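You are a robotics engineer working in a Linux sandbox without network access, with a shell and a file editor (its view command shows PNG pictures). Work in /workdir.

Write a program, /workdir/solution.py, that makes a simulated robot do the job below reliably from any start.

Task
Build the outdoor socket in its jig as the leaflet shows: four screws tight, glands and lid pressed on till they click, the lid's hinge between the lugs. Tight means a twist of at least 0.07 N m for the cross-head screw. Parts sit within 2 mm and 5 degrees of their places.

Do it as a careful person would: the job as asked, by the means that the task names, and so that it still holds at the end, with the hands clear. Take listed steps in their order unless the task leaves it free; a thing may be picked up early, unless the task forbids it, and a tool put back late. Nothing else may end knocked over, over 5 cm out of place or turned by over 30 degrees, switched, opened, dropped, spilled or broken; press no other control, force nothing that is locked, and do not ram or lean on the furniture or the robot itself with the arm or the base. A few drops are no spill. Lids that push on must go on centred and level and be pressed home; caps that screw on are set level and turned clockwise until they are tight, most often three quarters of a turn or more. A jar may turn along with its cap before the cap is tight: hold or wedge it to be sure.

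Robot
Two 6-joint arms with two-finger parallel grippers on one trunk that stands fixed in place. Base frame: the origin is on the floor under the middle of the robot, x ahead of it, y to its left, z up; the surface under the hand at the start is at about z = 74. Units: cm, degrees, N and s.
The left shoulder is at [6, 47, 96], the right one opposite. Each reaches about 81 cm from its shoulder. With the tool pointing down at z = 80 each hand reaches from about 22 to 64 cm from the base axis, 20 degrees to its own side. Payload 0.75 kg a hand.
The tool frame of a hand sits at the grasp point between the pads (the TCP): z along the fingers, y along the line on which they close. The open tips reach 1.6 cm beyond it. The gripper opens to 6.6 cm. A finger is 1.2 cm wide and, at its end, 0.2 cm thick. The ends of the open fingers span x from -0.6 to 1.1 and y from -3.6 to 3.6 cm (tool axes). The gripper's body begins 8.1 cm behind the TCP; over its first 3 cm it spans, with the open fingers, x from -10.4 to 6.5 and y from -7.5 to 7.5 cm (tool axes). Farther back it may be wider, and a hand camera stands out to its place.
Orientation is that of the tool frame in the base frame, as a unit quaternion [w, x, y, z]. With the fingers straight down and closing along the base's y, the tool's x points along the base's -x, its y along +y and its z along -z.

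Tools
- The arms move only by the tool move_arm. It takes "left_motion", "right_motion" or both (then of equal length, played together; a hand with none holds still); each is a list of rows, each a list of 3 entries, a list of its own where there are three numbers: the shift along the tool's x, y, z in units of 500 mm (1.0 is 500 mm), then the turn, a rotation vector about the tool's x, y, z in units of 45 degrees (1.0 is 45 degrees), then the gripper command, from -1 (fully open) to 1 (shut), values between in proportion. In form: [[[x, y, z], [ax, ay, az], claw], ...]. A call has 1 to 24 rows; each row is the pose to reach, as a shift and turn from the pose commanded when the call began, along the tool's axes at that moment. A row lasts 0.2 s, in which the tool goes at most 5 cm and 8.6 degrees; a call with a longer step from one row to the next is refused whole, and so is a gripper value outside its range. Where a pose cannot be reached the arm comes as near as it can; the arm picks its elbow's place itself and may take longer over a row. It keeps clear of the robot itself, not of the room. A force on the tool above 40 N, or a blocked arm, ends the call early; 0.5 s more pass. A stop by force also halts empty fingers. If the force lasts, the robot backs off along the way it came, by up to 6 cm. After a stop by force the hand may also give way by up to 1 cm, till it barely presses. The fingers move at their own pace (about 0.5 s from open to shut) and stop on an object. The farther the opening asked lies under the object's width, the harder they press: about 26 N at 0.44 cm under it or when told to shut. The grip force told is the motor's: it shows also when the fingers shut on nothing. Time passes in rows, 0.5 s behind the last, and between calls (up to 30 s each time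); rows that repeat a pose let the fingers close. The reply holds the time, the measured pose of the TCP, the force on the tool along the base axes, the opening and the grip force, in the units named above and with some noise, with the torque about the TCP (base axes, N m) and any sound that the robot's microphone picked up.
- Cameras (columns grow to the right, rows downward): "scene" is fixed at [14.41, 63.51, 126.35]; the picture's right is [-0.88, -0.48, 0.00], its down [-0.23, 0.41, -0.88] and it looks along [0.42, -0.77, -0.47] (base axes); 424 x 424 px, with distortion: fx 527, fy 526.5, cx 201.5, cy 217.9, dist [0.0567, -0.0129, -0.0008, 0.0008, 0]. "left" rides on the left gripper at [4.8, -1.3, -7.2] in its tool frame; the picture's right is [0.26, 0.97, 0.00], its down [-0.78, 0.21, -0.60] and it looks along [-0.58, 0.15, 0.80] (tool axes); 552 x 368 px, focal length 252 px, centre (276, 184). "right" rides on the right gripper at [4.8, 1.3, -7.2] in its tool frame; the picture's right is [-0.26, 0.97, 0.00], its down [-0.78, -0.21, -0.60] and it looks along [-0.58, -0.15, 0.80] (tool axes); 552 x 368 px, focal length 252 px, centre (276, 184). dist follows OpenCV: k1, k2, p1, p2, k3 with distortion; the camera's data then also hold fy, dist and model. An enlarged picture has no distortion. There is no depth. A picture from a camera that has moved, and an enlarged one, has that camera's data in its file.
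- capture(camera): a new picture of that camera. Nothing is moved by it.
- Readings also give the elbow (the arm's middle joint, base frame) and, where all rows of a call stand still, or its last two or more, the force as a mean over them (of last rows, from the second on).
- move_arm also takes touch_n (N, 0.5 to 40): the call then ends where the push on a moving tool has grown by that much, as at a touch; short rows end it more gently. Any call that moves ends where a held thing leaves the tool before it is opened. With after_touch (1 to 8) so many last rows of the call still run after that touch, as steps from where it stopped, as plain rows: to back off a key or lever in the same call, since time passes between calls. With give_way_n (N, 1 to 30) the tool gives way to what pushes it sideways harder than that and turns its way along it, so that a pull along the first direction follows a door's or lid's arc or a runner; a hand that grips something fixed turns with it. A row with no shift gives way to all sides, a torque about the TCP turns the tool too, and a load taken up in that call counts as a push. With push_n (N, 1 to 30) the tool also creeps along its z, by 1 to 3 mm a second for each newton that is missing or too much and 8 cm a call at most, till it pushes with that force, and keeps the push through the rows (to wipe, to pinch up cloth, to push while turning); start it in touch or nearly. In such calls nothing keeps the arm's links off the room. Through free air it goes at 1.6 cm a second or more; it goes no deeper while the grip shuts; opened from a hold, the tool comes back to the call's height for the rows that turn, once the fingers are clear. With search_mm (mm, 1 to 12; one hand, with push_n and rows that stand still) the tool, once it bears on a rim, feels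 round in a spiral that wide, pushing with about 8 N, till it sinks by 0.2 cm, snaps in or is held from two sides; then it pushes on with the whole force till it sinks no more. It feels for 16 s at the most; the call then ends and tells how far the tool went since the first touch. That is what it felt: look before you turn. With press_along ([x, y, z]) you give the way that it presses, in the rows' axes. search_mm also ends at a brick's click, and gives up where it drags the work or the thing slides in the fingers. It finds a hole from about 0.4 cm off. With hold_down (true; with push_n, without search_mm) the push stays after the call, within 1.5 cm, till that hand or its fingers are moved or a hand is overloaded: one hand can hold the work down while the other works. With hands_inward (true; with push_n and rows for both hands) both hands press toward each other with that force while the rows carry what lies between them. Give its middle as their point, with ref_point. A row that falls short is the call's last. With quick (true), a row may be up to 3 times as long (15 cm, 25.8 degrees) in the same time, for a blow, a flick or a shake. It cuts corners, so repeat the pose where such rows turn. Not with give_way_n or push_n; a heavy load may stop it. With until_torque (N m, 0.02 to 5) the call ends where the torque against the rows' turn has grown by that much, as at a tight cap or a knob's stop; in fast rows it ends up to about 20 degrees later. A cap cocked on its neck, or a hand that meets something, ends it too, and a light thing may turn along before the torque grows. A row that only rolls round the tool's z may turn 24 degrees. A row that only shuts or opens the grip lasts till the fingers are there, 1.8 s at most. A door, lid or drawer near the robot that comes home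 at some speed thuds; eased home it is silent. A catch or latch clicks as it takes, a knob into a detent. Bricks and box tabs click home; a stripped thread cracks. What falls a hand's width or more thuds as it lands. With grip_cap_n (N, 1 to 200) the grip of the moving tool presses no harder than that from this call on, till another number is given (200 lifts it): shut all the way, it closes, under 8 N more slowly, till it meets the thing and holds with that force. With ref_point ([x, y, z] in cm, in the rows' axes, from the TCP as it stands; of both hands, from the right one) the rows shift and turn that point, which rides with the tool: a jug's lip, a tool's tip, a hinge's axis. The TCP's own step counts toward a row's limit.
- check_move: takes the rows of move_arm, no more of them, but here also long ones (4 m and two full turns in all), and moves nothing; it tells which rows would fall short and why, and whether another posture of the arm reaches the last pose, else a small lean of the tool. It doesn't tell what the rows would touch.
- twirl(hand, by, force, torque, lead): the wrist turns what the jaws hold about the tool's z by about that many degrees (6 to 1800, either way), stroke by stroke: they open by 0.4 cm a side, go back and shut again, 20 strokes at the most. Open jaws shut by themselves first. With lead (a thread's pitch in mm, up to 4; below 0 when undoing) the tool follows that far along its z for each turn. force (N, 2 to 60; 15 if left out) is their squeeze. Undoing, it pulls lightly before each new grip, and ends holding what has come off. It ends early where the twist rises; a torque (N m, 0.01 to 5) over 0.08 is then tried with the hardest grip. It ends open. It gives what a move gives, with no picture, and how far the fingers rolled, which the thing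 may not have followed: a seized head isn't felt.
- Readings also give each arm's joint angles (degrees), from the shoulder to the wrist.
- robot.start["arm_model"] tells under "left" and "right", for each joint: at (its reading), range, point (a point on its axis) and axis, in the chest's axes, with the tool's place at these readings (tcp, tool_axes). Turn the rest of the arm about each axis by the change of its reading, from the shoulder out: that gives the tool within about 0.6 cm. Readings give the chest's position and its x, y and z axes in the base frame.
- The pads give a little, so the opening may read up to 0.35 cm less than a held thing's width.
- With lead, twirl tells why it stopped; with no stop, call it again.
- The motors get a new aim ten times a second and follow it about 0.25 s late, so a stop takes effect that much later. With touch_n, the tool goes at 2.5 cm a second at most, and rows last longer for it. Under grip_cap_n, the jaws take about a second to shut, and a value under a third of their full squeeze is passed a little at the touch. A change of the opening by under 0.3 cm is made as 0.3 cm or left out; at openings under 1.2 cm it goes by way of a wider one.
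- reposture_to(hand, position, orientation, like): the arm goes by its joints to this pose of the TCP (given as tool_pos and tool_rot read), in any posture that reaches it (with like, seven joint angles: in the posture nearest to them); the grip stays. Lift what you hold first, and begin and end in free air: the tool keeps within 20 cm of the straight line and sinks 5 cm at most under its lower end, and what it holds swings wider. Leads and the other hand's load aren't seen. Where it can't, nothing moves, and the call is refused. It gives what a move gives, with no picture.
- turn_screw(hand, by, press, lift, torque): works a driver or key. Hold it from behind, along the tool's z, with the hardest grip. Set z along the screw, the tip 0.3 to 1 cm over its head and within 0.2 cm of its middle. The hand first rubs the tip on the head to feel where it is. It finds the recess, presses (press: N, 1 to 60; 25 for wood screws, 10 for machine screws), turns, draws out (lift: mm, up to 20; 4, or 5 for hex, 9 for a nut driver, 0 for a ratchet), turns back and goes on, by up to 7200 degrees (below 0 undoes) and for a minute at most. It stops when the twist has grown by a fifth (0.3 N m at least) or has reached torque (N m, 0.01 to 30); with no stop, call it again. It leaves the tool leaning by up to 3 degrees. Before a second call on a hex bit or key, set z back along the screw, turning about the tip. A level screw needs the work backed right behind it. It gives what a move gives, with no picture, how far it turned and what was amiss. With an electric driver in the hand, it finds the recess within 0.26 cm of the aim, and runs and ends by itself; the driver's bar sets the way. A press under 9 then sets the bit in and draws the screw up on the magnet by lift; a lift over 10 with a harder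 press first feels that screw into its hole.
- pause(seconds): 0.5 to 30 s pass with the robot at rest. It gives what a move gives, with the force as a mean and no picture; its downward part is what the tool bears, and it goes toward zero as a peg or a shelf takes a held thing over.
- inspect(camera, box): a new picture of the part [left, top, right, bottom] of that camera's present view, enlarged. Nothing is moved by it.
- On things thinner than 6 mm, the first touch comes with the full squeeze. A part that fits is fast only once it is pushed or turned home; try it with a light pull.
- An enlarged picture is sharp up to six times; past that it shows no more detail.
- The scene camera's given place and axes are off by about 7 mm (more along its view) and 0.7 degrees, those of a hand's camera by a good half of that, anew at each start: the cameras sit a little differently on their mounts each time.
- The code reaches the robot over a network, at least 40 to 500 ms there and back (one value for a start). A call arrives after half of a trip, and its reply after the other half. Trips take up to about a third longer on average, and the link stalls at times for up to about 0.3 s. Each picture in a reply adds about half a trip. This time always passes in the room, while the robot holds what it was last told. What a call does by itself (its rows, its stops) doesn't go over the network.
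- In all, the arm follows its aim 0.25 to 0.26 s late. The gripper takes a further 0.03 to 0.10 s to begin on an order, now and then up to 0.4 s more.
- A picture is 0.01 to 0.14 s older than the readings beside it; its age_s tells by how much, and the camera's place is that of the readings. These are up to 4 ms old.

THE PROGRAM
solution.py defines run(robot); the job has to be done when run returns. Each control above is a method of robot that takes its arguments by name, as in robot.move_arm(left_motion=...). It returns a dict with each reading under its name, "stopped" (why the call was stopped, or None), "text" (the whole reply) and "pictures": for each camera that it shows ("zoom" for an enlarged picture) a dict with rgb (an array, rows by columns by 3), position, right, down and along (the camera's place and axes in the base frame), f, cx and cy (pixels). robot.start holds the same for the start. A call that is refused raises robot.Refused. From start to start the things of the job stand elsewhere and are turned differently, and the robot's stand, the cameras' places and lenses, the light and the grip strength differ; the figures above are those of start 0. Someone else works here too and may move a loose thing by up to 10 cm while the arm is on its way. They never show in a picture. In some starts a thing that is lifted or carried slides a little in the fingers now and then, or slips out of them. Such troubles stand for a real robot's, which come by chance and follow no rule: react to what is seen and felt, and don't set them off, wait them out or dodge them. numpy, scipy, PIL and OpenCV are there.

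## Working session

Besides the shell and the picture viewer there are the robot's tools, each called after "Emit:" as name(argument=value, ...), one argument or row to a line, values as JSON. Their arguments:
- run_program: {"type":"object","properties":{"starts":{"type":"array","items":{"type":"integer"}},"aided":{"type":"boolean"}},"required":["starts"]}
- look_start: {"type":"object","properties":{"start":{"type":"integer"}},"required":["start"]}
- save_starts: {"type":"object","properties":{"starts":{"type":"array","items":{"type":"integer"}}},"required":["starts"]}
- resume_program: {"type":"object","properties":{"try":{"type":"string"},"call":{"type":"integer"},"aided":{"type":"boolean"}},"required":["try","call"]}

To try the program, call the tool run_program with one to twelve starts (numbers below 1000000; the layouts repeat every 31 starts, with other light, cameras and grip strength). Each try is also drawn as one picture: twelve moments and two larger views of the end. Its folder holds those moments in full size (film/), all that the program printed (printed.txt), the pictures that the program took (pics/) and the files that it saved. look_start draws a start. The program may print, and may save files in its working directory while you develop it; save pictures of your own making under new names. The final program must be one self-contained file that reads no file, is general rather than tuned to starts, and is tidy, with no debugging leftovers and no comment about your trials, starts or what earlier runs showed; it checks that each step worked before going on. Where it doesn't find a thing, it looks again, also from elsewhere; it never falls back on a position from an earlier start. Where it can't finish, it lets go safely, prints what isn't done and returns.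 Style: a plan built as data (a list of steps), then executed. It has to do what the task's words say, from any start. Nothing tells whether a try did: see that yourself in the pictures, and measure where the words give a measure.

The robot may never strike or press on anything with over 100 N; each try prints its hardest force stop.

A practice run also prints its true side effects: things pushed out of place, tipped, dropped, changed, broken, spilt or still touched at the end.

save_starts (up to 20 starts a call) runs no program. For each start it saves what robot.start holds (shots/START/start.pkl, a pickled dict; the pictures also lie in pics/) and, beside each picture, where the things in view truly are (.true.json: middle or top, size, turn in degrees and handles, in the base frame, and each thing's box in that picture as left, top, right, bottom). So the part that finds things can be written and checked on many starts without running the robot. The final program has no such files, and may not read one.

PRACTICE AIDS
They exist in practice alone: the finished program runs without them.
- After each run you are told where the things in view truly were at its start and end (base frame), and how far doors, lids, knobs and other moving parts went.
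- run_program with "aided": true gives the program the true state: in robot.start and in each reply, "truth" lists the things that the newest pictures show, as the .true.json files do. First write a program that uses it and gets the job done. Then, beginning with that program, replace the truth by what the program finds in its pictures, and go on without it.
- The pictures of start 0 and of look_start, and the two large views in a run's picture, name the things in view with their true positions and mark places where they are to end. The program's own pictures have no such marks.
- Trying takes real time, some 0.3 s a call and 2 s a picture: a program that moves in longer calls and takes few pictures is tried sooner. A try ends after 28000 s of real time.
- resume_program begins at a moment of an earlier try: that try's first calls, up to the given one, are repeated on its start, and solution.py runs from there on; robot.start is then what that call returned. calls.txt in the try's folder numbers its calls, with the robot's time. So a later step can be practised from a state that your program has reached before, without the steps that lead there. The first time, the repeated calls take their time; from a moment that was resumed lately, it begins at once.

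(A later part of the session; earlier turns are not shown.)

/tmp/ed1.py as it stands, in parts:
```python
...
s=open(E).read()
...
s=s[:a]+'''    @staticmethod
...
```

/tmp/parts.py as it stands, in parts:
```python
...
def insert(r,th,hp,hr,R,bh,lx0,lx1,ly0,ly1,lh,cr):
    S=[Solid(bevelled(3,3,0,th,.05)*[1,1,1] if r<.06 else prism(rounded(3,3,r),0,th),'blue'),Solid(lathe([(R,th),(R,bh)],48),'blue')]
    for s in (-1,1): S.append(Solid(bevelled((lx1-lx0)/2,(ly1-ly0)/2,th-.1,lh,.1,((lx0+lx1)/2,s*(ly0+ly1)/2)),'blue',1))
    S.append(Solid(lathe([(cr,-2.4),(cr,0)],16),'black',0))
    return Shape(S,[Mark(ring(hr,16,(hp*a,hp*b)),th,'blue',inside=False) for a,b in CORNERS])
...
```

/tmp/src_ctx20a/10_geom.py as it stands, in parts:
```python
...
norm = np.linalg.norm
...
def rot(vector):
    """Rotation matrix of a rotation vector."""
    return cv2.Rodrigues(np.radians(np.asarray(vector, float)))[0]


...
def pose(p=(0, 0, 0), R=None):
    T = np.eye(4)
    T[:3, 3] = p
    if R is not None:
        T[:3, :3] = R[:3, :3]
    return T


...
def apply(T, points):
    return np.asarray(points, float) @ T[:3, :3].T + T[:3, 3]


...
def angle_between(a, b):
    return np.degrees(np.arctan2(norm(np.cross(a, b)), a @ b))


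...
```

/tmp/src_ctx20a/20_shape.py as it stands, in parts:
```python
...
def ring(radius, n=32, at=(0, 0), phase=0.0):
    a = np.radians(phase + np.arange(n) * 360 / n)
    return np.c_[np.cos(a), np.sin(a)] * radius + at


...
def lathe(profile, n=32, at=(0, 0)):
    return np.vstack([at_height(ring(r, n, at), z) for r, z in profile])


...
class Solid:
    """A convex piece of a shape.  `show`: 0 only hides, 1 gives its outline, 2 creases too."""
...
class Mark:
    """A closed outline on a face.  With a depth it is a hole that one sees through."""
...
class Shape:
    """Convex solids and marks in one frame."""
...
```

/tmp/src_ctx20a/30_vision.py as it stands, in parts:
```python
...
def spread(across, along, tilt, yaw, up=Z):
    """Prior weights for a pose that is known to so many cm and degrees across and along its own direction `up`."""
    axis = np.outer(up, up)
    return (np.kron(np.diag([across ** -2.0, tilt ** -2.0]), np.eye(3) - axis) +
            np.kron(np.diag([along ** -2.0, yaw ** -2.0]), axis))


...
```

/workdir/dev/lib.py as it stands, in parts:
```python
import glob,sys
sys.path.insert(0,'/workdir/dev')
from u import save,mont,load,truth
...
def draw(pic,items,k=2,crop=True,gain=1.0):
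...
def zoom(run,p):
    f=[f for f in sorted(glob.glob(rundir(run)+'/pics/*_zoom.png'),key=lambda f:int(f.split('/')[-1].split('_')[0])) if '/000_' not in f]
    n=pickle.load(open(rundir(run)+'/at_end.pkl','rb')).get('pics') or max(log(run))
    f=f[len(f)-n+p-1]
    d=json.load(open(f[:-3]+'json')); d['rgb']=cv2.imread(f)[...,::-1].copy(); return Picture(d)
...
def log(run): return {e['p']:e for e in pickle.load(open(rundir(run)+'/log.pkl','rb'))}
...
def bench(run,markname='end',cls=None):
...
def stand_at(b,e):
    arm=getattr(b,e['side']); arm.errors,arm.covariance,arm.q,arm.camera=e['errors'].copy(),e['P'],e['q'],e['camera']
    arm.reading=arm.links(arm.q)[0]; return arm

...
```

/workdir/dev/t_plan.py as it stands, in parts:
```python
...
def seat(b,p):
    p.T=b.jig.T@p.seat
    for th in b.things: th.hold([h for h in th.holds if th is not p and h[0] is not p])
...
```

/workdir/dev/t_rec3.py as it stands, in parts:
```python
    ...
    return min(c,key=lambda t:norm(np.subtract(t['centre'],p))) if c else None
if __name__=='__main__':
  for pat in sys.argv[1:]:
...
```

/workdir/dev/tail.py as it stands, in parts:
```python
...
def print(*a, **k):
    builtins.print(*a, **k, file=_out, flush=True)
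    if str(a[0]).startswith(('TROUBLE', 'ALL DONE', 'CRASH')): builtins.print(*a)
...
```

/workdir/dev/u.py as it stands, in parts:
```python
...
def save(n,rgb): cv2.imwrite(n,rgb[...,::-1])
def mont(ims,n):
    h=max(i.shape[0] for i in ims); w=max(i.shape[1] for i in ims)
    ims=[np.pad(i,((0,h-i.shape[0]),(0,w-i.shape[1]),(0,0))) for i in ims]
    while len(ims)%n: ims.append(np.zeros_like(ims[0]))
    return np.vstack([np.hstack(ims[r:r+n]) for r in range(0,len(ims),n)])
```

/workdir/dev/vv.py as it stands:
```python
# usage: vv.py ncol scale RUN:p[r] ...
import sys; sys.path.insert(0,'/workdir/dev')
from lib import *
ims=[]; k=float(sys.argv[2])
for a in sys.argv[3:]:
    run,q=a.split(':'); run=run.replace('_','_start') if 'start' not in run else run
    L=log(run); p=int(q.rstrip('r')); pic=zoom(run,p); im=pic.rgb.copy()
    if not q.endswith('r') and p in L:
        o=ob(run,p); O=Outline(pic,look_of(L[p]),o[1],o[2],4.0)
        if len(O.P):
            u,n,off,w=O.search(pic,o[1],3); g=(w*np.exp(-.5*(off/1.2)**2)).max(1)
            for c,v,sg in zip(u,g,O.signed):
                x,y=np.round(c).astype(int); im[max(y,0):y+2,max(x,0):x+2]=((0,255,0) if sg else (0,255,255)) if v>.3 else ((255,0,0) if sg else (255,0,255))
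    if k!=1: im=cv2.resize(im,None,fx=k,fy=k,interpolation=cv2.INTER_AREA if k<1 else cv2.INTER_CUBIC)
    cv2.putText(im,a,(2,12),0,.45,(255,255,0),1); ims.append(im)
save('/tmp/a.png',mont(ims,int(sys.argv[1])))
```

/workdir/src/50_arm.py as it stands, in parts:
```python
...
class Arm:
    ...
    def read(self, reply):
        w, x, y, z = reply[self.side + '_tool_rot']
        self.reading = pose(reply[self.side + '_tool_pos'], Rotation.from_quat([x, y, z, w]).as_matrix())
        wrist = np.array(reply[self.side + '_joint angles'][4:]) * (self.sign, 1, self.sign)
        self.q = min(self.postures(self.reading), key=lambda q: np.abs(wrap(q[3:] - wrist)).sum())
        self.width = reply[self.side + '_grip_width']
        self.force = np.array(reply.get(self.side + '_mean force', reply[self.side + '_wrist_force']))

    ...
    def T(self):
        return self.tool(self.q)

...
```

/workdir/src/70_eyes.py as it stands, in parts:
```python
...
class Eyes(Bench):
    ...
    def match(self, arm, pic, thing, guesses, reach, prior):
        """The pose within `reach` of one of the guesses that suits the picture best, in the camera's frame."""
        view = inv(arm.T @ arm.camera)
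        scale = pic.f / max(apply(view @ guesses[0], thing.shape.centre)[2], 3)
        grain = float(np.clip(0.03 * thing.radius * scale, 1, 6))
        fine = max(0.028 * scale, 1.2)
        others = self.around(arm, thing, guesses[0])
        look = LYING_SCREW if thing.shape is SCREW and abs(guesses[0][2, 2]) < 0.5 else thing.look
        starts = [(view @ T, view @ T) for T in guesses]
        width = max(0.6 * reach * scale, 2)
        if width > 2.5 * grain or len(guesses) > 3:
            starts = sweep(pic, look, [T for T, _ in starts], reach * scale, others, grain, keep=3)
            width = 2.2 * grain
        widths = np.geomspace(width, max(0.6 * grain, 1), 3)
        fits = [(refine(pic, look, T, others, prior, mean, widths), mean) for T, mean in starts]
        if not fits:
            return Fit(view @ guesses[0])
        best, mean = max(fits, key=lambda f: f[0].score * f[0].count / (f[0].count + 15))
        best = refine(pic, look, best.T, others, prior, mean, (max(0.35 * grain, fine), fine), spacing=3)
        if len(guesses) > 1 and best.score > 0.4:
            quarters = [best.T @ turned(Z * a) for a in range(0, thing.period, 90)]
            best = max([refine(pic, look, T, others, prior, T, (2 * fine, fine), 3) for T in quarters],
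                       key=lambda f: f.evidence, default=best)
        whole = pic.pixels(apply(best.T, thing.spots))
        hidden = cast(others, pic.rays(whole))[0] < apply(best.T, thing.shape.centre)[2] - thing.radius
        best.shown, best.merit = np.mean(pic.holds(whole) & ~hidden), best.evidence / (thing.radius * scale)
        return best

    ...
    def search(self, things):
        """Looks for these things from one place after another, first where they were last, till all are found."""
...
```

```bash
cd /workdir; export OMP_NUM_THREADS=1 OPENBLAS_NUM_THREADS=1; for r in 167 190 223 234 245 247; do echo == $r; awk '/^TOPPLED/{p=1} p&&/^STEP/{exit} p' runs/075_start$r/dev.txt | grep -B3 "^LYING\|TRUTH" | grep "sees screw\|LYING\|TRUTH\|misfit" | cut -c1-130 | awk '!s[$0]++' | head -9; done
```

```text
== 167
  TRUTH cross-head screw [48.3, -7.2, 82.0] yaw 118.0 tilt 5 [80.9, 83.0]
  [828 p231] r sees screw 4 0.28 n173 reach 0.4 d [-0.01 -0.06 -0.03] [-8.5  4.5 -0.1]
  [829 p232] r sees screw 4 0.59 n113 reach 1.3 d [-0.26 -0.74 -0.24] [-3.2  1.  -3.1]
  [829 p232] r sees screw 4 0.60 n129 reach 1.3 d [-0.39 -0.73 -0.3 ] [ 4.  -6.7 -6.3]
LYING None 0.59 n113 ev 27 merit 0.35 shown 1.00 False
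  TRUTH cross-head screw [47.8, -8.1, 81.4] yaw 141.0 tilt 76 [80.5, 82.2]
  misfit screw 4 [-0.01 -0.41 -0.01 -0.65 -2.12  0.39]
  [835 p235] r sees screw 4 0.55 n138 reach 1.3 d [-0.34 -0.65  0.08] [ 0.9 -0.3 -4.5]
  [835 p235] r sees screw 4 0.66 n145 reach 1.3 d [-0.28 -0.65  0.73] [-5.3 -0.9 -4.3]
== 190
  TRUTH cross-head screw [52.9, -7.6, 81.8] yaw 103.0 tilt 41 [80.8, 82.9]
  [560 p156] r sees screw 2 0.34 n168 reach 0.4 d [ 0.04 -0.51 -0.28] [-1.6  2.5  1.1]
  [561 p157] r sees screw 2 0.54 n112 reach 1.3 d [ 0.05 -0.63 -0.31] [-2.   0.1 -1.7]
  [561 p157] r sees screw 2 0.66 n139 reach 1.3 d [-0.2  -0.97  0.41] [-3.6 -5.5 -4.1]
LYING None 0.54 n112 ev 21 merit 0.27 shown 1.00 False
  TRUTH cross-head screw [52.7, -8.0, 81.4] yaw 167.0 tilt 73 [80.5, 82.3]
  [565 p159] r sees screw 2 0.35 n137 reach 0.4 d [ 0.18 -0.49  0.01] [ 1.2 -0.5 -0.4]
  [566 p160] r sees screw 2 0.56 n138 reach 1.3 d [-0.06 -0.78  0.02] [ 0.  -0.  -2.7]
  [566 p160] r sees screw 2 0.68 n135 reach 1.3 d [-0.03 -0.72  0.41] [10.8 10.5  4.4]
== 223
  TRUTH cross-head screw [52.9, -2.6, 82.0] yaw -10.0 tilt 4 [80.9, 83.0]
  [510 p135] r sees screw 1 0.27 n152 reach 0.4 d [-0.2   0.07 -0.2 ] [-2.6 -5.3 -1.9]
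  [511 p136] r sees screw 1 0.41 n128 reach 1.3 d [0.32 0.43 0.27] [-1.  -0.4 -2.9]
  [511 p136] r sees screw 1 0.53 n150 reach 1.3 d [-1.96  0.24  2.53] [-12.9  11.6  -1.3]
LYING None 0.41 n128 ev 8 merit 0.10 shown 1.00 False
  TRUTH cross-head screw [51.5, 2.5, 74.3] yaw 178.0 tilt 81 [73.6, 75.0]
  [516 p138] r sees screw 1 0.25 n133 reach 0.4 d [ 0.28  0.16 -0.03] [-6.   9.8 -0.4]
  [517 p139] r sees screw 1 0.43 n138 reach 1.3 d [0.38 1.05 0.17] [-0.1 -1.3 -4. ]
  [517 p139] r sees screw 1 0.61 n171 reach 1.3 d [0.09 0.72 2.93] [0.8 0.4 3.6]
== 234
  TRUTH cross-head screw [48.4, -2.3, 82.0] yaw -47.0 tilt 17 [80.8, 83.1]
  [699 p197] r sees screw 3 0.17 n153 reach 0.4 d [-0.17  0.03 -0.12] [ 4.1 -4.1  0. ]
  [700 p198] r sees screw 3 0.37 n118 reach 1.3 d [-1.15 -0.95 -0.85] [-1.6 -0.4 -5.4]
  [700 p198] r sees screw 3 0.33 n188 reach 1.3 d [-2.61 -0.7   0.65] [ 1.   0.5 10.6]
LYING None 0.37 n118 ev 2 merit 0.03 shown 1.00 False
  TRUTH cross-head screw [52.7, -2.8, 80.8] yaw -16.0 tilt 0 [79.8, 81.8]
  [704 p200] r sees screw 3 0.24 n148 reach 0.4 d [-0.07  0.22 -0.01] [-11.8 -18.7  -0.4]
  [705 p201] r sees screw 3 0.44 n143 reach 1.3 d [-0.42  1.26  0.16] [-0.  -0.3 -5. ]
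  [705 p201] r sees screw 3 0.56 n172 reach 1.3 d [-0.62  0.11  3.09] [ 8.6 -1.3 -0.4]
== 245
  TRUTH cross-head screw [58.1, -2.5, 82.0] yaw 115.0 tilt 1 [81.0, 83.0]
  misfit screw 1 [-0.16 -0.31 -0.11  2.75  4.15  0.25]
  [513 p138] r sees screw 1 0.45 n56 reach 1.3 d [-0.35 -0.61 -0.35] [ 0.4 -0.3  1.8]
  [513 p138] r sees screw 1 0.64 n64 reach 1.3 d [ 0.54 -0.11 -0.6 ] [ 0.2 -7.5 -1.9]
LYING False 0.45 n56 ev 6 merit 0.07 shown 0.90 False
  TRUTH cross-head screw [57.2, -3.0, 81.6] yaw 98.0 tilt 35 [80.4, 82.7]
  [518 p140] r sees screw 1 0.27 n130 reach 0.4 d [-0.45 -0.32 -0.17] [ 4.3  5.3 -0.7]
  [519 p141] r sees screw 1 0.43 n136 reach 1.3 d [0.31 0.79 0.17] [-0.1  0.1  3.1]
  [519 p141] r sees screw 1 0.61 n128 reach 1.3 d [-0.46 -0.13  1.03] [-2.6 -1.8 -2.6]
== 247
  TRUTH cross-head screw [53.0, -16.8, 82.0] yaw 0.0 tilt 1 [81.0, 83.0]
  misfit screw 2 [-0.04 -0.2  -0.02  1.    4.34 -0.05]
  [550 p159] r sees screw 2 0.57 n125 reach 1.3 d [-0.32  0.6   0.36] [0.5 0.4 5.5]
  [550 p159] r sees screw 2 0.69 n121 reach 1.3 d [-0.17  0.89  0.  ] [-1.3 -2.1 -1.3]
LYING True 0.57 n125 ev 27 merit 0.34 shown 1.00 False
  TRUTH cross-head screw [52.5, -16.5, 81.7] yaw 34.0 tilt 54 [80.6, 82.8]
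```

```bash
cd /workdir; export OMP_NUM_THREADS=1 OPENBLAS_NUM_THREADS=1; python3 dev/vv.py 4 0.62 075_167:231 075_167:232 075_167:234 075_167:235 075_190:156 075_190:157 075_190:159 075_190:160 075_245:137 075_245:138 075_245:140 075_245:141 075_247:156 075_247:158 075_247:159 075_238:150
```

```text
(no output)
```

View /tmp/a.png

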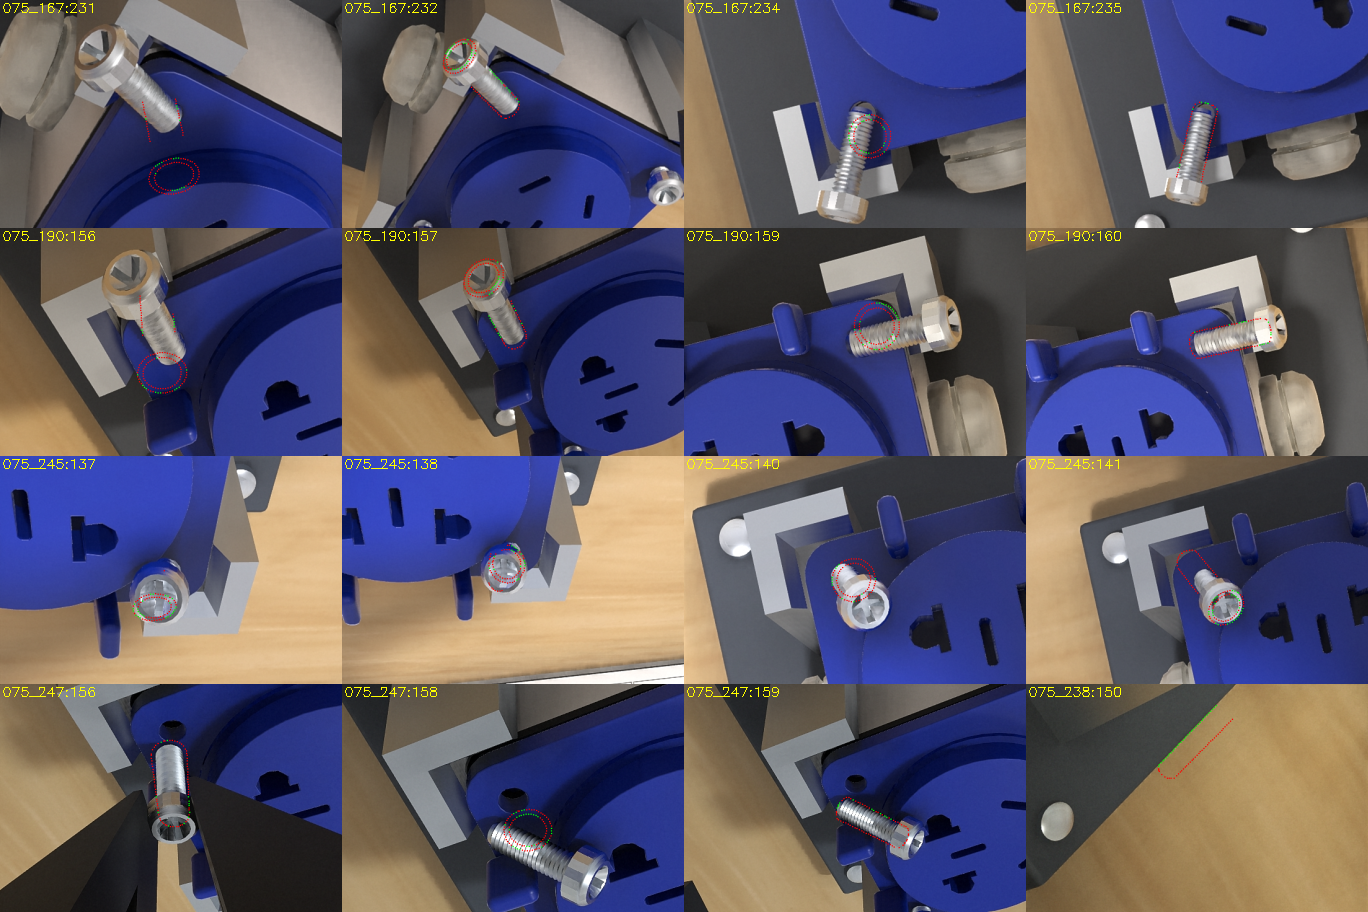

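```bash
cd /workdir; sed -n 1,94p src/30_vision.py; sed -n 1,60p src/20_shape.py; grep -h -B2 "TROUBLE.*screw . slipped" runs/0*/dev.txt | grep -v "chi\|^--" | cut -c1-130 | tail -40
```

```text
# ---------------------------------------------------------------- vision

class Picture:
    """One picture, with the camera's pose as the robot reads it."""

    def __init__(self, data):
        self.rgb = data['rgb']
        self.f, self.centre = float(data['f']), np.array([data['cx'], data['cy']], float) - 0.5
        axes = np.c_[data['right'], data['down'], data['along']]
        self.T = pose(data['position'], Rotation.from_matrix(axes).as_matrix())
        self.size = np.array(self.rgb.shape[1::-1])
        self.smooth = cv2.GaussianBlur(self.rgb.astype(np.float32), (0, 0), 0.8)

    def pixels(self, points):
        """Pixels of points that are given in the camera's frame."""
        return points[..., :2] / np.maximum(points[..., 2:], 0.1) * self.f + self.centre

    def rays(self, pixels):
        d = (np.asarray(pixels, float) - self.centre) / self.f
        return np.concatenate([d, np.ones_like(d[..., :1])], -1)

    def holds(self, pixels, margin=3):
        return np.all((pixels >= margin) & (pixels < self.size - 1 - margin), -1)

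    def off_bench(self, pixels):
        """Which pixels show the room behind the bench, or its wood at so flat an angle that it glares."""
        d = unit(self.rays(pixels)) @ self.T[:3, :3].T
        far = self.T[0, 3] + d[:, 0] * (self.T[2, 3] - TABLE) / np.maximum(-d[:, 2], 0.01)
        return (d[:, 2] > -0.25) | (far > BACK)

    def colours(self, pixels):
        pixels = pixels.astype(np.float32)
        return cv2.remap(self.smooth, pixels[..., 0], pixels[..., 1], cv2.INTER_LINEAR,
                         borderMode=cv2.BORDER_REPLICATE)


def cast(scene, rays):
    """Depth, material and number of the shape that each ray of the camera meets."""
    depth = np.full(len(rays), np.inf)
    material = np.full(len(rays), MATERIAL['wood'])
    owner = np.full(len(rays), -1)
    for i, (shape, T) in enumerate(scene):
        back = inv(T)
        d, m = shape.cast(back[:3, 3], rays @ back[:3, :3].T)
        near = d < depth
        depth[near], material[near], owner[near] = d[near], m[near], i
    return depth, material, owner


def along_edges(pic, T, a, b, spacing):
    """Evenly spaced points on the segments a-b, and the segment that each lies on."""
    length = norm(pic.pixels(apply(T, a)) - pic.pixels(apply(T, b)), axis=1)
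    length = np.minimum(length, 1500) * (np.minimum(apply(T, a)[:, 2], apply(T, b)[:, 2]) > 1)
    ends = np.cumsum(length)
    s = np.arange(spacing / 2, ends[-1] if len(ends) else 0, spacing)
    i = np.searchsorted(ends, s)
    return b[i] + (a[i] - b[i]) * ((ends[i] - s) / length[i])[:, None], i


class Outline:
    """The edges that a shape at pose T (camera frame) shows among other shapes."""

    def __init__(self, pic, shape, T, others=(), spacing=4.0):
        eye = inv(T)[:3, 3]
        rows = [np.zeros((0, 14))]
        for piece in shape.solids + shape.marks:
            a, b, out, extra = piece.edges(eye)
            if len(a):
                sunk = extra[:, None] * piece.up if isinstance(piece, Mark) else np.zeros_like(a)
                kind = np.full(len(a), 2) if isinstance(piece, Mark) else extra
                rows.append(np.c_[a, b, out, sunk, kind, np.full(len(a), piece.material)])
        rows = np.vstack(rows)
        top, i = along_edges(pic, T, rows[:, 0:3], rows[:, 3:6], spacing)
        seen = pic.holds(pic.pixels(apply(T, top)))
        top, rows = top[seen], rows[i[seen]]
        self.P, self.D = top - rows[:, 9:12], unit(rows[:, 3:6] - rows[:, 0:3])
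        kind, material = rows[:, 12].astype(int), rows[:, 13].astype(int)
        u, n = self.project(pic, T)
        outward = pic.pixels(apply(T, self.P + 0.01 * rows[:, 6:9])) - u
        self.D[np.sum(outward * n, 1) < 0] *= -1
        n = self.project(pic, T)[1]
        C = apply(T, top)
        u, z, count = pic.pixels(C), C[:, 2], len(C)
        scene = [(shape, T)] + list(others)
        depth, met, owner = cast(scene, pic.rays(np.vstack([u - 1.2 * n, u + 1.2 * n])))
        d_in, d_out, m_in, m_out = depth[:count], depth[count:], met[:count], met[count:]
        slack = 0.03 + 5 * z / pic.f
        grazed = (owner[:count] == 0) & (kind == 0) & (m_in == material)
        free = np.minimum(d_in + 3 * grazed, d_out) > z - slack
        own = (d_in < z + 6 * slack) & (owner[:count] == 0)
        m_in = np.where(kind == 2, material, m_in)
        differs = (m_in != m_out) | (kind == 2)
        mine = (m_in <= m_out) | (kind == 2)

# ---------------------------------------------------------------- shapes

# Where two materials meet, the one that comes first here tells the edge's look:
# weights of log red, green and blue that give a higher sum on its side.
LOOKS = {
    'blue': (-0.7, 0.0, 0.7), 'red': (0.7, -0.7, 0.0), 'yellow': (0.3, 0.3, -0.6), 'brass': (0.7, 0.0, -0.7),
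    'hole': (0.0, -0.3, -0.7), 'black': (-0.6, -0.4, 0.0), 'white': (-0.5, 0.0, 1.2),
    'bright': (0.0, 0.3, 0.7), 'slate': (-0.9, -0.2, 0.2), 'steel': (-0.7, 0.0, 1.1),
    'brown': (1.0, -3.0, 1.8), 'wood': (0.0, 0.0, 0.0), 'plain': (0.0, 0.0, 0.0),
}
MATERIAL = {name: i for i, name in enumerate(LOOKS)}
LOOK = np.array(list(LOOKS.values()), np.float32)


def ring(radius, n=32, at=(0, 0), phase=0.0):
    a = np.radians(phase + np.arange(n) * 360 / n)
    return np.c_[np.cos(a), np.sin(a)] * radius + at


def rounded(hx, hy, r=0.0, at=(0, 0), n=5):
    """Outline of a rectangle with round corners, anticlockwise."""
    out = []
    for k, (sx, sy) in enumerate([(1, 1), (-1, 1), (-1, -1), (1, -1)]):
        a = np.radians(90 * k + np.linspace(0, 90, n if r else 1))
        out.append(np.c_[sx * (hx - r) + r * np.cos(a), sy * (hy - r) + r * np.sin(a)])
    return np.vstack(out) + at


def at_height(outline, z):
    return np.c_[outline, np.full(len(outline), z)]


def prism(outline, z0, z1):
    return np.vstack([at_height(outline, z0), at_height(outline, z1)])


def lathe(profile, n=32, at=(0, 0)):
    return np.vstack([at_height(ring(r, n, at), z) for r, z in profile])


def bevelled(hx, hy, z0, z1, r, at=(0, 0)):
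    """A block with all of its edges rounded."""
    out = []
    for a in np.radians([0, 30, 60, 85]):
        cut, rise = r * (1 - np.cos(a)), r * (1 - np.sin(a))
        out.append(prism(rounded(hx - cut, hy - cut, r - cut, at, 4), z0 + rise, z1 - rise))
    return np.vstack(out)


class Solid:
    """A convex piece of a shape.  `show`: 0 only hides, 1 gives its outline, 2 creases too."""

    def __init__(self, points, material, show=2):
        hull = ConvexHull(points)
        self.points = hull.points[hull.vertices]
        self.material, self.show = MATERIAL[material], show
        eq = hull.equations
        self.planes = eq[np.unique(eq.round(5), axis=0, return_index=True)[1]]
        face, k = np.nonzero(hull.neighbors > np.arange(len(eq))[:, None])
  line up [-0.19 -0.54  0.61] [ 2.7 13.1 -0.5]
  [723] STOPPED stopped in row 4 (right hand): the held thing left the tool; the commanded pose is now the measured one
TROUBLE in 10 stand screw 1 in its hole : the screw 1 slipped out of the fingers
  doubt 0.09
  [677] STOPPED stopped in row 13 (right hand): the held thing left the tool; the commanded pose is now the measured one
TROUBLE in 13 stand screw 4 in its hole : the screw 4 slipped out of the fingers
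[819] jaws (0, 0.84)
  [820] STOPPED stopped in row 9 (right hand): the held thing left the tool; the commanded pose is now the measured one
TROUBLE in 11 stand screw 3 in its hole : the screw 3 slipped out of the fingers
  doubt 0.10
  [921] STOPPED stopped in row 9 (right hand): the held thing left the tool; the commanded pose is now the measured one
TROUBLE in 12 stand screw 4 in its hole : the screw 4 slipped out of the fingers
  doubt 0.13
  [1144] STOPPED stopped in row 7 (right hand): the held thing left the tool; the commanded pose is now the measured one
TROUBLE in 12 stand screw 4 in its hole : the screw 4 slipped out of the fingers
  doubt 0.09
  [535] STOPPED stopped in row 5 (right hand): the held thing left the tool; the commanded pose is now the measured one
TROUBLE in 9 stand screw 1 in its hole : the screw 1 slipped out of the fingers
TROUBLE in 9 stand screw 1 in its hole : the right arm was stopped: stopped in row 4 (right hand): the force on the tool passed it
  [1090] STOPPED stopped in row 9 (right hand): the held thing left the tool; the commanded pose is now the measured one
TROUBLE in 9 stand screw 1 in its hole : the screw 1 slipped out of the fingers
[514] jaws (0, 0.81)
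  [515] STOPPED stopped in row 6 (right hand): the held thing left the tool; the commanded pose is now the measured one
TROUBLE in 9 stand screw 1 in its hole : the screw 1 slipped out of the fingers
  doubt 0.09
  [594] STOPPED stopped in row 8 (right hand): the held thing left the tool; the commanded pose is now the measured one
TROUBLE in 11 stand screw 3 in its hole : the screw 3 slipped out of the fingers
[557] jaws (0, 0.81)
  [558] STOPPED stopped in row 9 (right hand): the held thing left the tool; the commanded pose is now the measured one
TROUBLE in 9 stand screw 1 in its hole : the screw 1 slipped out of the fingers
  doubt 0.09
  [829] STOPPED stopped in row 7 (right hand): the held thing left the tool; the commanded pose is now the measured one
TROUBLE in 12 stand screw 4 in its hole : the screw 4 slipped out of the fingers
  doubt 0.09
  [601] STOPPED stopped in row 9 (right hand): the held thing left the tool; the commanded pose is now the measured one
TROUBLE in 10 stand screw 2 in its hole : the screw 2 slipped out of the fingers
  [648] SHORT ['left hand out of reach, approached as far as the arm can: row 6 (row 6: joint 2 at its end (1 is at the shoulder);
TROUBLE in 9 stand screw 1 in its hole : the left arm fell short of a pose
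TROUBLE in 9 stand screw 1 in its hole : the screw 1 slipped out of the fingers
```

```bash
cd /workdir; export OMP_NUM_THREADS=1 OPENBLAS_NUM_THREADS=1; cat > dev/t_topple.py <<'EOF'
import sys,re; sys.path.insert(0,'/workdir/dev')
from lib import *
# cases: run, picture, screw number, truth
def cases():
    out=[]
    for f in sorted(glob.glob('/workdir/runs/075_start*/dev.txt')):
        L=open(f).read().split('\n'); run=f.split('/')[-2]
        for i,l in enumerate(L):
            if l.startswith('LYING') and 'TRUTH' in L[i+1]:
                m=re.search(r'p(\d+)\] . sees screw (\d)',L[i-1]); t=re.search(r'\[(.*?)\] yaw (\S+) tilt (\S+)',L[i+1])
                out.append((run,int(m[1]),int(m[2]),np.array(t[1].split(','),float),float(t[3]),l.split()[1]))
    return out
def look_for(head,shank,mat,marks):
    return Shape([Solid(lathe([(head, -0.37), (head, -0.12), (head-0.09, 0)], 24), mat, 1),
                  Solid(lathe([(shank-0.05, -1.98), (shank, -1.9), (shank, -0.37)], 24), 'bright', 1)],
                 [Mark(ring(0.285), 0, 'bright', inside=False)]*marks)
def fit_all(b,arm,pic,s,seat,look):
    hole=seat[:3,3]-0.8*Z; res=[]
    g=globals(); g['LYING_SCREW']=look; s.look=look
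    st=b.match(arm,pic,s,[seat],0.2,spread(0.15,0.02,6,4))
    for tilt,lift in ((35,-0.4),(55,0.2),(78,0.25)):
        G=[]
        for a in range(0,360,15):
            R=rot(Z*a)@rot(X*tilt); mid=hole+Z*(lift+R[2,2]*1.0) + (R[:,2]*(1,1,0)*0.6 if tilt<40 else 0)
            G.append(pose(mid+R[:,2],R))
        f=b.match(arm,pic,s,G,0.4 if tilt<40 else 1.2,spread(0.5,0.5,8,8)); res.append(f)
    return st,res
if __name__=='__main__':
    look=look_for(float(sys.argv[1]),float(sys.argv[2]),sys.argv[3],int(sys.argv[4])); ims=[]; B={}
    for run,p,k,c,tilt,said in cases():
        if run not in B: B[run]=bench(run,'s9'),log(run)
        b,L=B[run]; e=L[p]; arm=stand_at(b,e); arm.width=6.6; pic=zoom(run,p); s=b.screws[k-1]; seat=b.jig.T@s.seat
        st,res=fit_all(b,arm,pic,s,seat,look); best=max(res,key=lambda f:f.evidence); W=arm.T@arm.camera@best.T
        kind='stand' if tilt<20 and abs(c[2]-80.8)<.2 and norm(c[:2]-seat[:2,3])<1.5 else 'TOPPLED' if c[2]>81 else 'gone'
        print(kind,run[9:],p,said,'tilt',tilt,'| st %.2f %.0f |'%(st.score,st.evidence),' '.join('%.2f %.0f;'%(f.score,f.evidence) for f in res),'tilt %.0f z %.2f'%(angle_between(W[:3,2],Z),apply(W,-Z)[2]),'true z',c[2],'diff %.0f'%(best.evidence-st.evidence))
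        if kind=='TOPPLED':
            im=draw(pic,[(look,best.T)],1,False); im=cv2.resize(im,None,fx=.6,fy=.6,interpolation=cv2.INTER_AREA); cv2.putText(im,'%s:%d'%(run[9:],p),(2,12),0,.45,(255,255,0),1); ims.append(im)
    save('/tmp/a.png',mont(ims,4))
EOF
python3 dev/t_topple.py 0.45 0.24 bright 1 | sort
```

```text
TOPPLED 167 232 None tilt 76.0 | st 0.20 -17 | 0.32 -6; 0.49 21; 0.60 32; tilt 73 z 81.58 true z 81.4 diff 49
TOPPLED 167 235 False tilt 76.0 | st 0.31 -5 | 0.39 6; 0.65 44; 0.64 42; tilt 73 z 82.16 true z 81.4 diff 48
TOPPLED 167 238 None tilt 76.0 | st 0.22 -15 | 0.39 7; 0.52 24; 0.60 32; tilt 72 z 81.91 true z 81.4 diff 47
TOPPLED 190 157 None tilt 73.0 | st 0.32 -4 | 0.29 -8; 0.37 3; 0.63 38; tilt 70 z 82.15 true z 81.4 diff 42
TOPPLED 190 160 None tilt 73.0 | st 0.30 -6 | 0.36 1; 0.79 74; 0.69 46; tilt 70 z 81.29 true z 81.4 diff 80
TOPPLED 190 163 None tilt 73.0 | st 0.27 -9 | 0.43 9; 0.55 15; 0.69 27; tilt 76 z 81.20 true z 81.4 diff 36
TOPPLED 245 138 False tilt 35.0 | st 0.50 14 | 0.47 18; 0.50 19; 0.46 5; tilt 57 z 82.39 true z 81.6 diff 5
TOPPLED 245 141 None tilt 35.0 | st 0.23 -13 | 0.89 65; 0.61 41; 0.38 5; tilt 38 z 81.45 true z 81.6 diff 78
TOPPLED 245 144 None tilt 35.0 | st 0.24 -13 | 0.74 50; 0.76 53; 0.61 37; tilt 32 z 81.58 true z 81.6 diff 66
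TOPPLED 247 159 True tilt 54.0 | st 0.35 0 | 0.46 15; 0.72 51; 0.63 28; tilt 52 z 81.63 true z 81.7 diff 51
gone 223 136 None tilt 81.0 | st 0.26 -9 | 0.31 -6; 0.55 30; 0.37 3; tilt 50 z 81.61 true z 74.3 diff 38
gone 223 139 None tilt 81.0 | st 0.28 -9 | 0.26 -14; 0.26 -16; 0.60 42; tilt 81 z 84.14 true z 74.3 diff 51
gone 223 142 None tilt 81.0 | st 0.24 -9 | 0.29 -9; 0.53 26; 0.62 42; tilt 95 z 83.43 true z 74.3 diff 52
gone 234 198 None tilt 0.0 | st 0.17 -17 | 0.20 -17; 0.39 6; 0.41 6; tilt 63 z 83.00 true z 80.8 diff 23
gone 234 201 None tilt 0.0 | st 0.27 -9 | 0.28 -7; 0.64 44; 0.61 38; tilt 74 z 82.25 true z 80.8 diff 53
gone 234 204 None tilt 0.0 | st 0.18 -20 | 0.11 -33; 0.35 -0; 0.31 -5; tilt 57 z 82.91 true z 80.8 diff 20
stand 167 171 True tilt 0.0 | st 0.60 26 | 0.39 6; 0.42 10; 0.48 10; tilt 58 z 81.46 true z 80.8 diff -16
stand 167 194 True tilt 0.0 | st 0.63 33 | 0.57 26; 0.50 23; 0.49 19; tilt 29 z 81.01 true z 80.8 diff -7
stand 167 215 True tilt 0.0 | st 0.81 52 | 0.81 50; 0.57 32; 0.56 27; tilt 6 z 80.78 true z 80.8 diff -2
stand 190 142 True tilt 0.0 | st 0.67 35 | 0.59 29; 0.58 28; 0.54 15; tilt 29 z 81.05 true z 80.8 diff -7
stand 223 214 True tilt 0.0 | st 0.69 34 | 0.61 30; 0.50 22; 0.59 23; tilt 14 z 80.66 true z 80.8 diff -5
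stand 223 237 True tilt 0.0 | st 0.71 41 | 0.55 25; 0.52 22; 0.59 26; tilt 62 z 81.65 true z 80.8 diff -16
stand 223 265 True tilt 0.0 | st 0.75 42 | 0.75 45; 0.52 27; 0.62 30; tilt 8 z 80.73 true z 80.8 diff 3
stand 223 288 True tilt 0.0 | st 0.76 47 | 0.58 5; 0.60 33; 0.53 24; tilt 53 z 81.10 true z 80.8 diff -14
stand 234 159 True tilt 0.0 | st 0.57 25 | 0.32 -2; 0.44 12; 0.45 9; tilt 56 z 81.67 true z 80.8 diff -13
stand 234 184 True tilt 0.0 | st 0.68 38 | 0.68 37; 0.56 33; 0.69 36; tilt 17 z 80.75 true z 80.8 diff -0
stand 234 235 True tilt 0.0 | st 0.90 57 | 0.74 44; 0.75 46; 0.75 29; tilt 22 z 80.69 true z 80.8 diff -11
stand 234 259 True tilt 0.0 | st 0.79 52 | 0.64 34; 0.54 32; 0.60 31; tilt 30 z 81.02 true z 80.8 diff -17
stand 235 146 True tilt 0.0 | st 0.53 20 | 0.45 14; 0.46 17; 0.52 23; tilt 76 z 82.07 true z 80.8 diff 3
stand 235 167 True tilt 0.0 | st 0.76 48 | 0.61 31; 0.59 29; 0.61 29; tilt 31 z 80.99 true z 80.8 diff -17
stand 235 181 True tilt 0.0 | st 0.75 42 | 0.72 42; 0.55 29; 0.60 27; tilt 8 z 80.65 true z 80.8 diff -0
stand 235 214 True tilt 0.0 | st 0.79 50 | 0.78 50; 0.63 33; 0.59 29; tilt 2 z 80.82 true z 80.8 diff -0
stand 238 165 True tilt 0.0 | st 0.77 45 | 0.78 45; 0.53 27; 0.55 25; tilt 2 z 80.77 true z 80.8 diff 0
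stand 238 181 True tilt 0.0 | st 0.59 27 | 0.56 25; 0.51 26; 0.59 27; tilt 64 z 81.91 true z 80.8 diff -0
stand 247 144 True tilt 0.0 | st 0.53 20 | 0.65 29; 0.59 27; 0.56 7; tilt 7 z 80.21 true z 80.8 diff 9
stand 247 185 True tilt 0.0 | st 0.71 42 | 0.73 44; 0.54 30; 0.60 31; tilt 10 z 80.63 true z 80.8 diff 2
stand 247 204 True tilt 0.0 | st 0.68 38 | 0.69 32; 0.60 34; 0.49 17; tilt 55 z 81.06 true z 80.8 diff -5
stand 256 162 True tilt 0.0 | st 0.57 23 | 0.44 11; 0.56 31; 0.38 3; tilt 53 z 81.56 true z 80.8 diff 7
stand 256 176 True tilt 0.0 | st 0.69 43 | 0.35 -0; 0.58 27; 0.59 22; tilt 53 z 81.39 true z 80.8 diff -16
stand 256 199 True tilt 0.0 | st 0.78 47 | 0.77 45; 0.55 28; 0.58 27; tilt 6 z 80.77 true z 80.8 diff -1
stand 256 224 True tilt 0.0 | st 0.87 60 | 0.66 38; 0.61 41; 0.66 38; tilt 61 z 81.33 true z 80.8 diff -19
```

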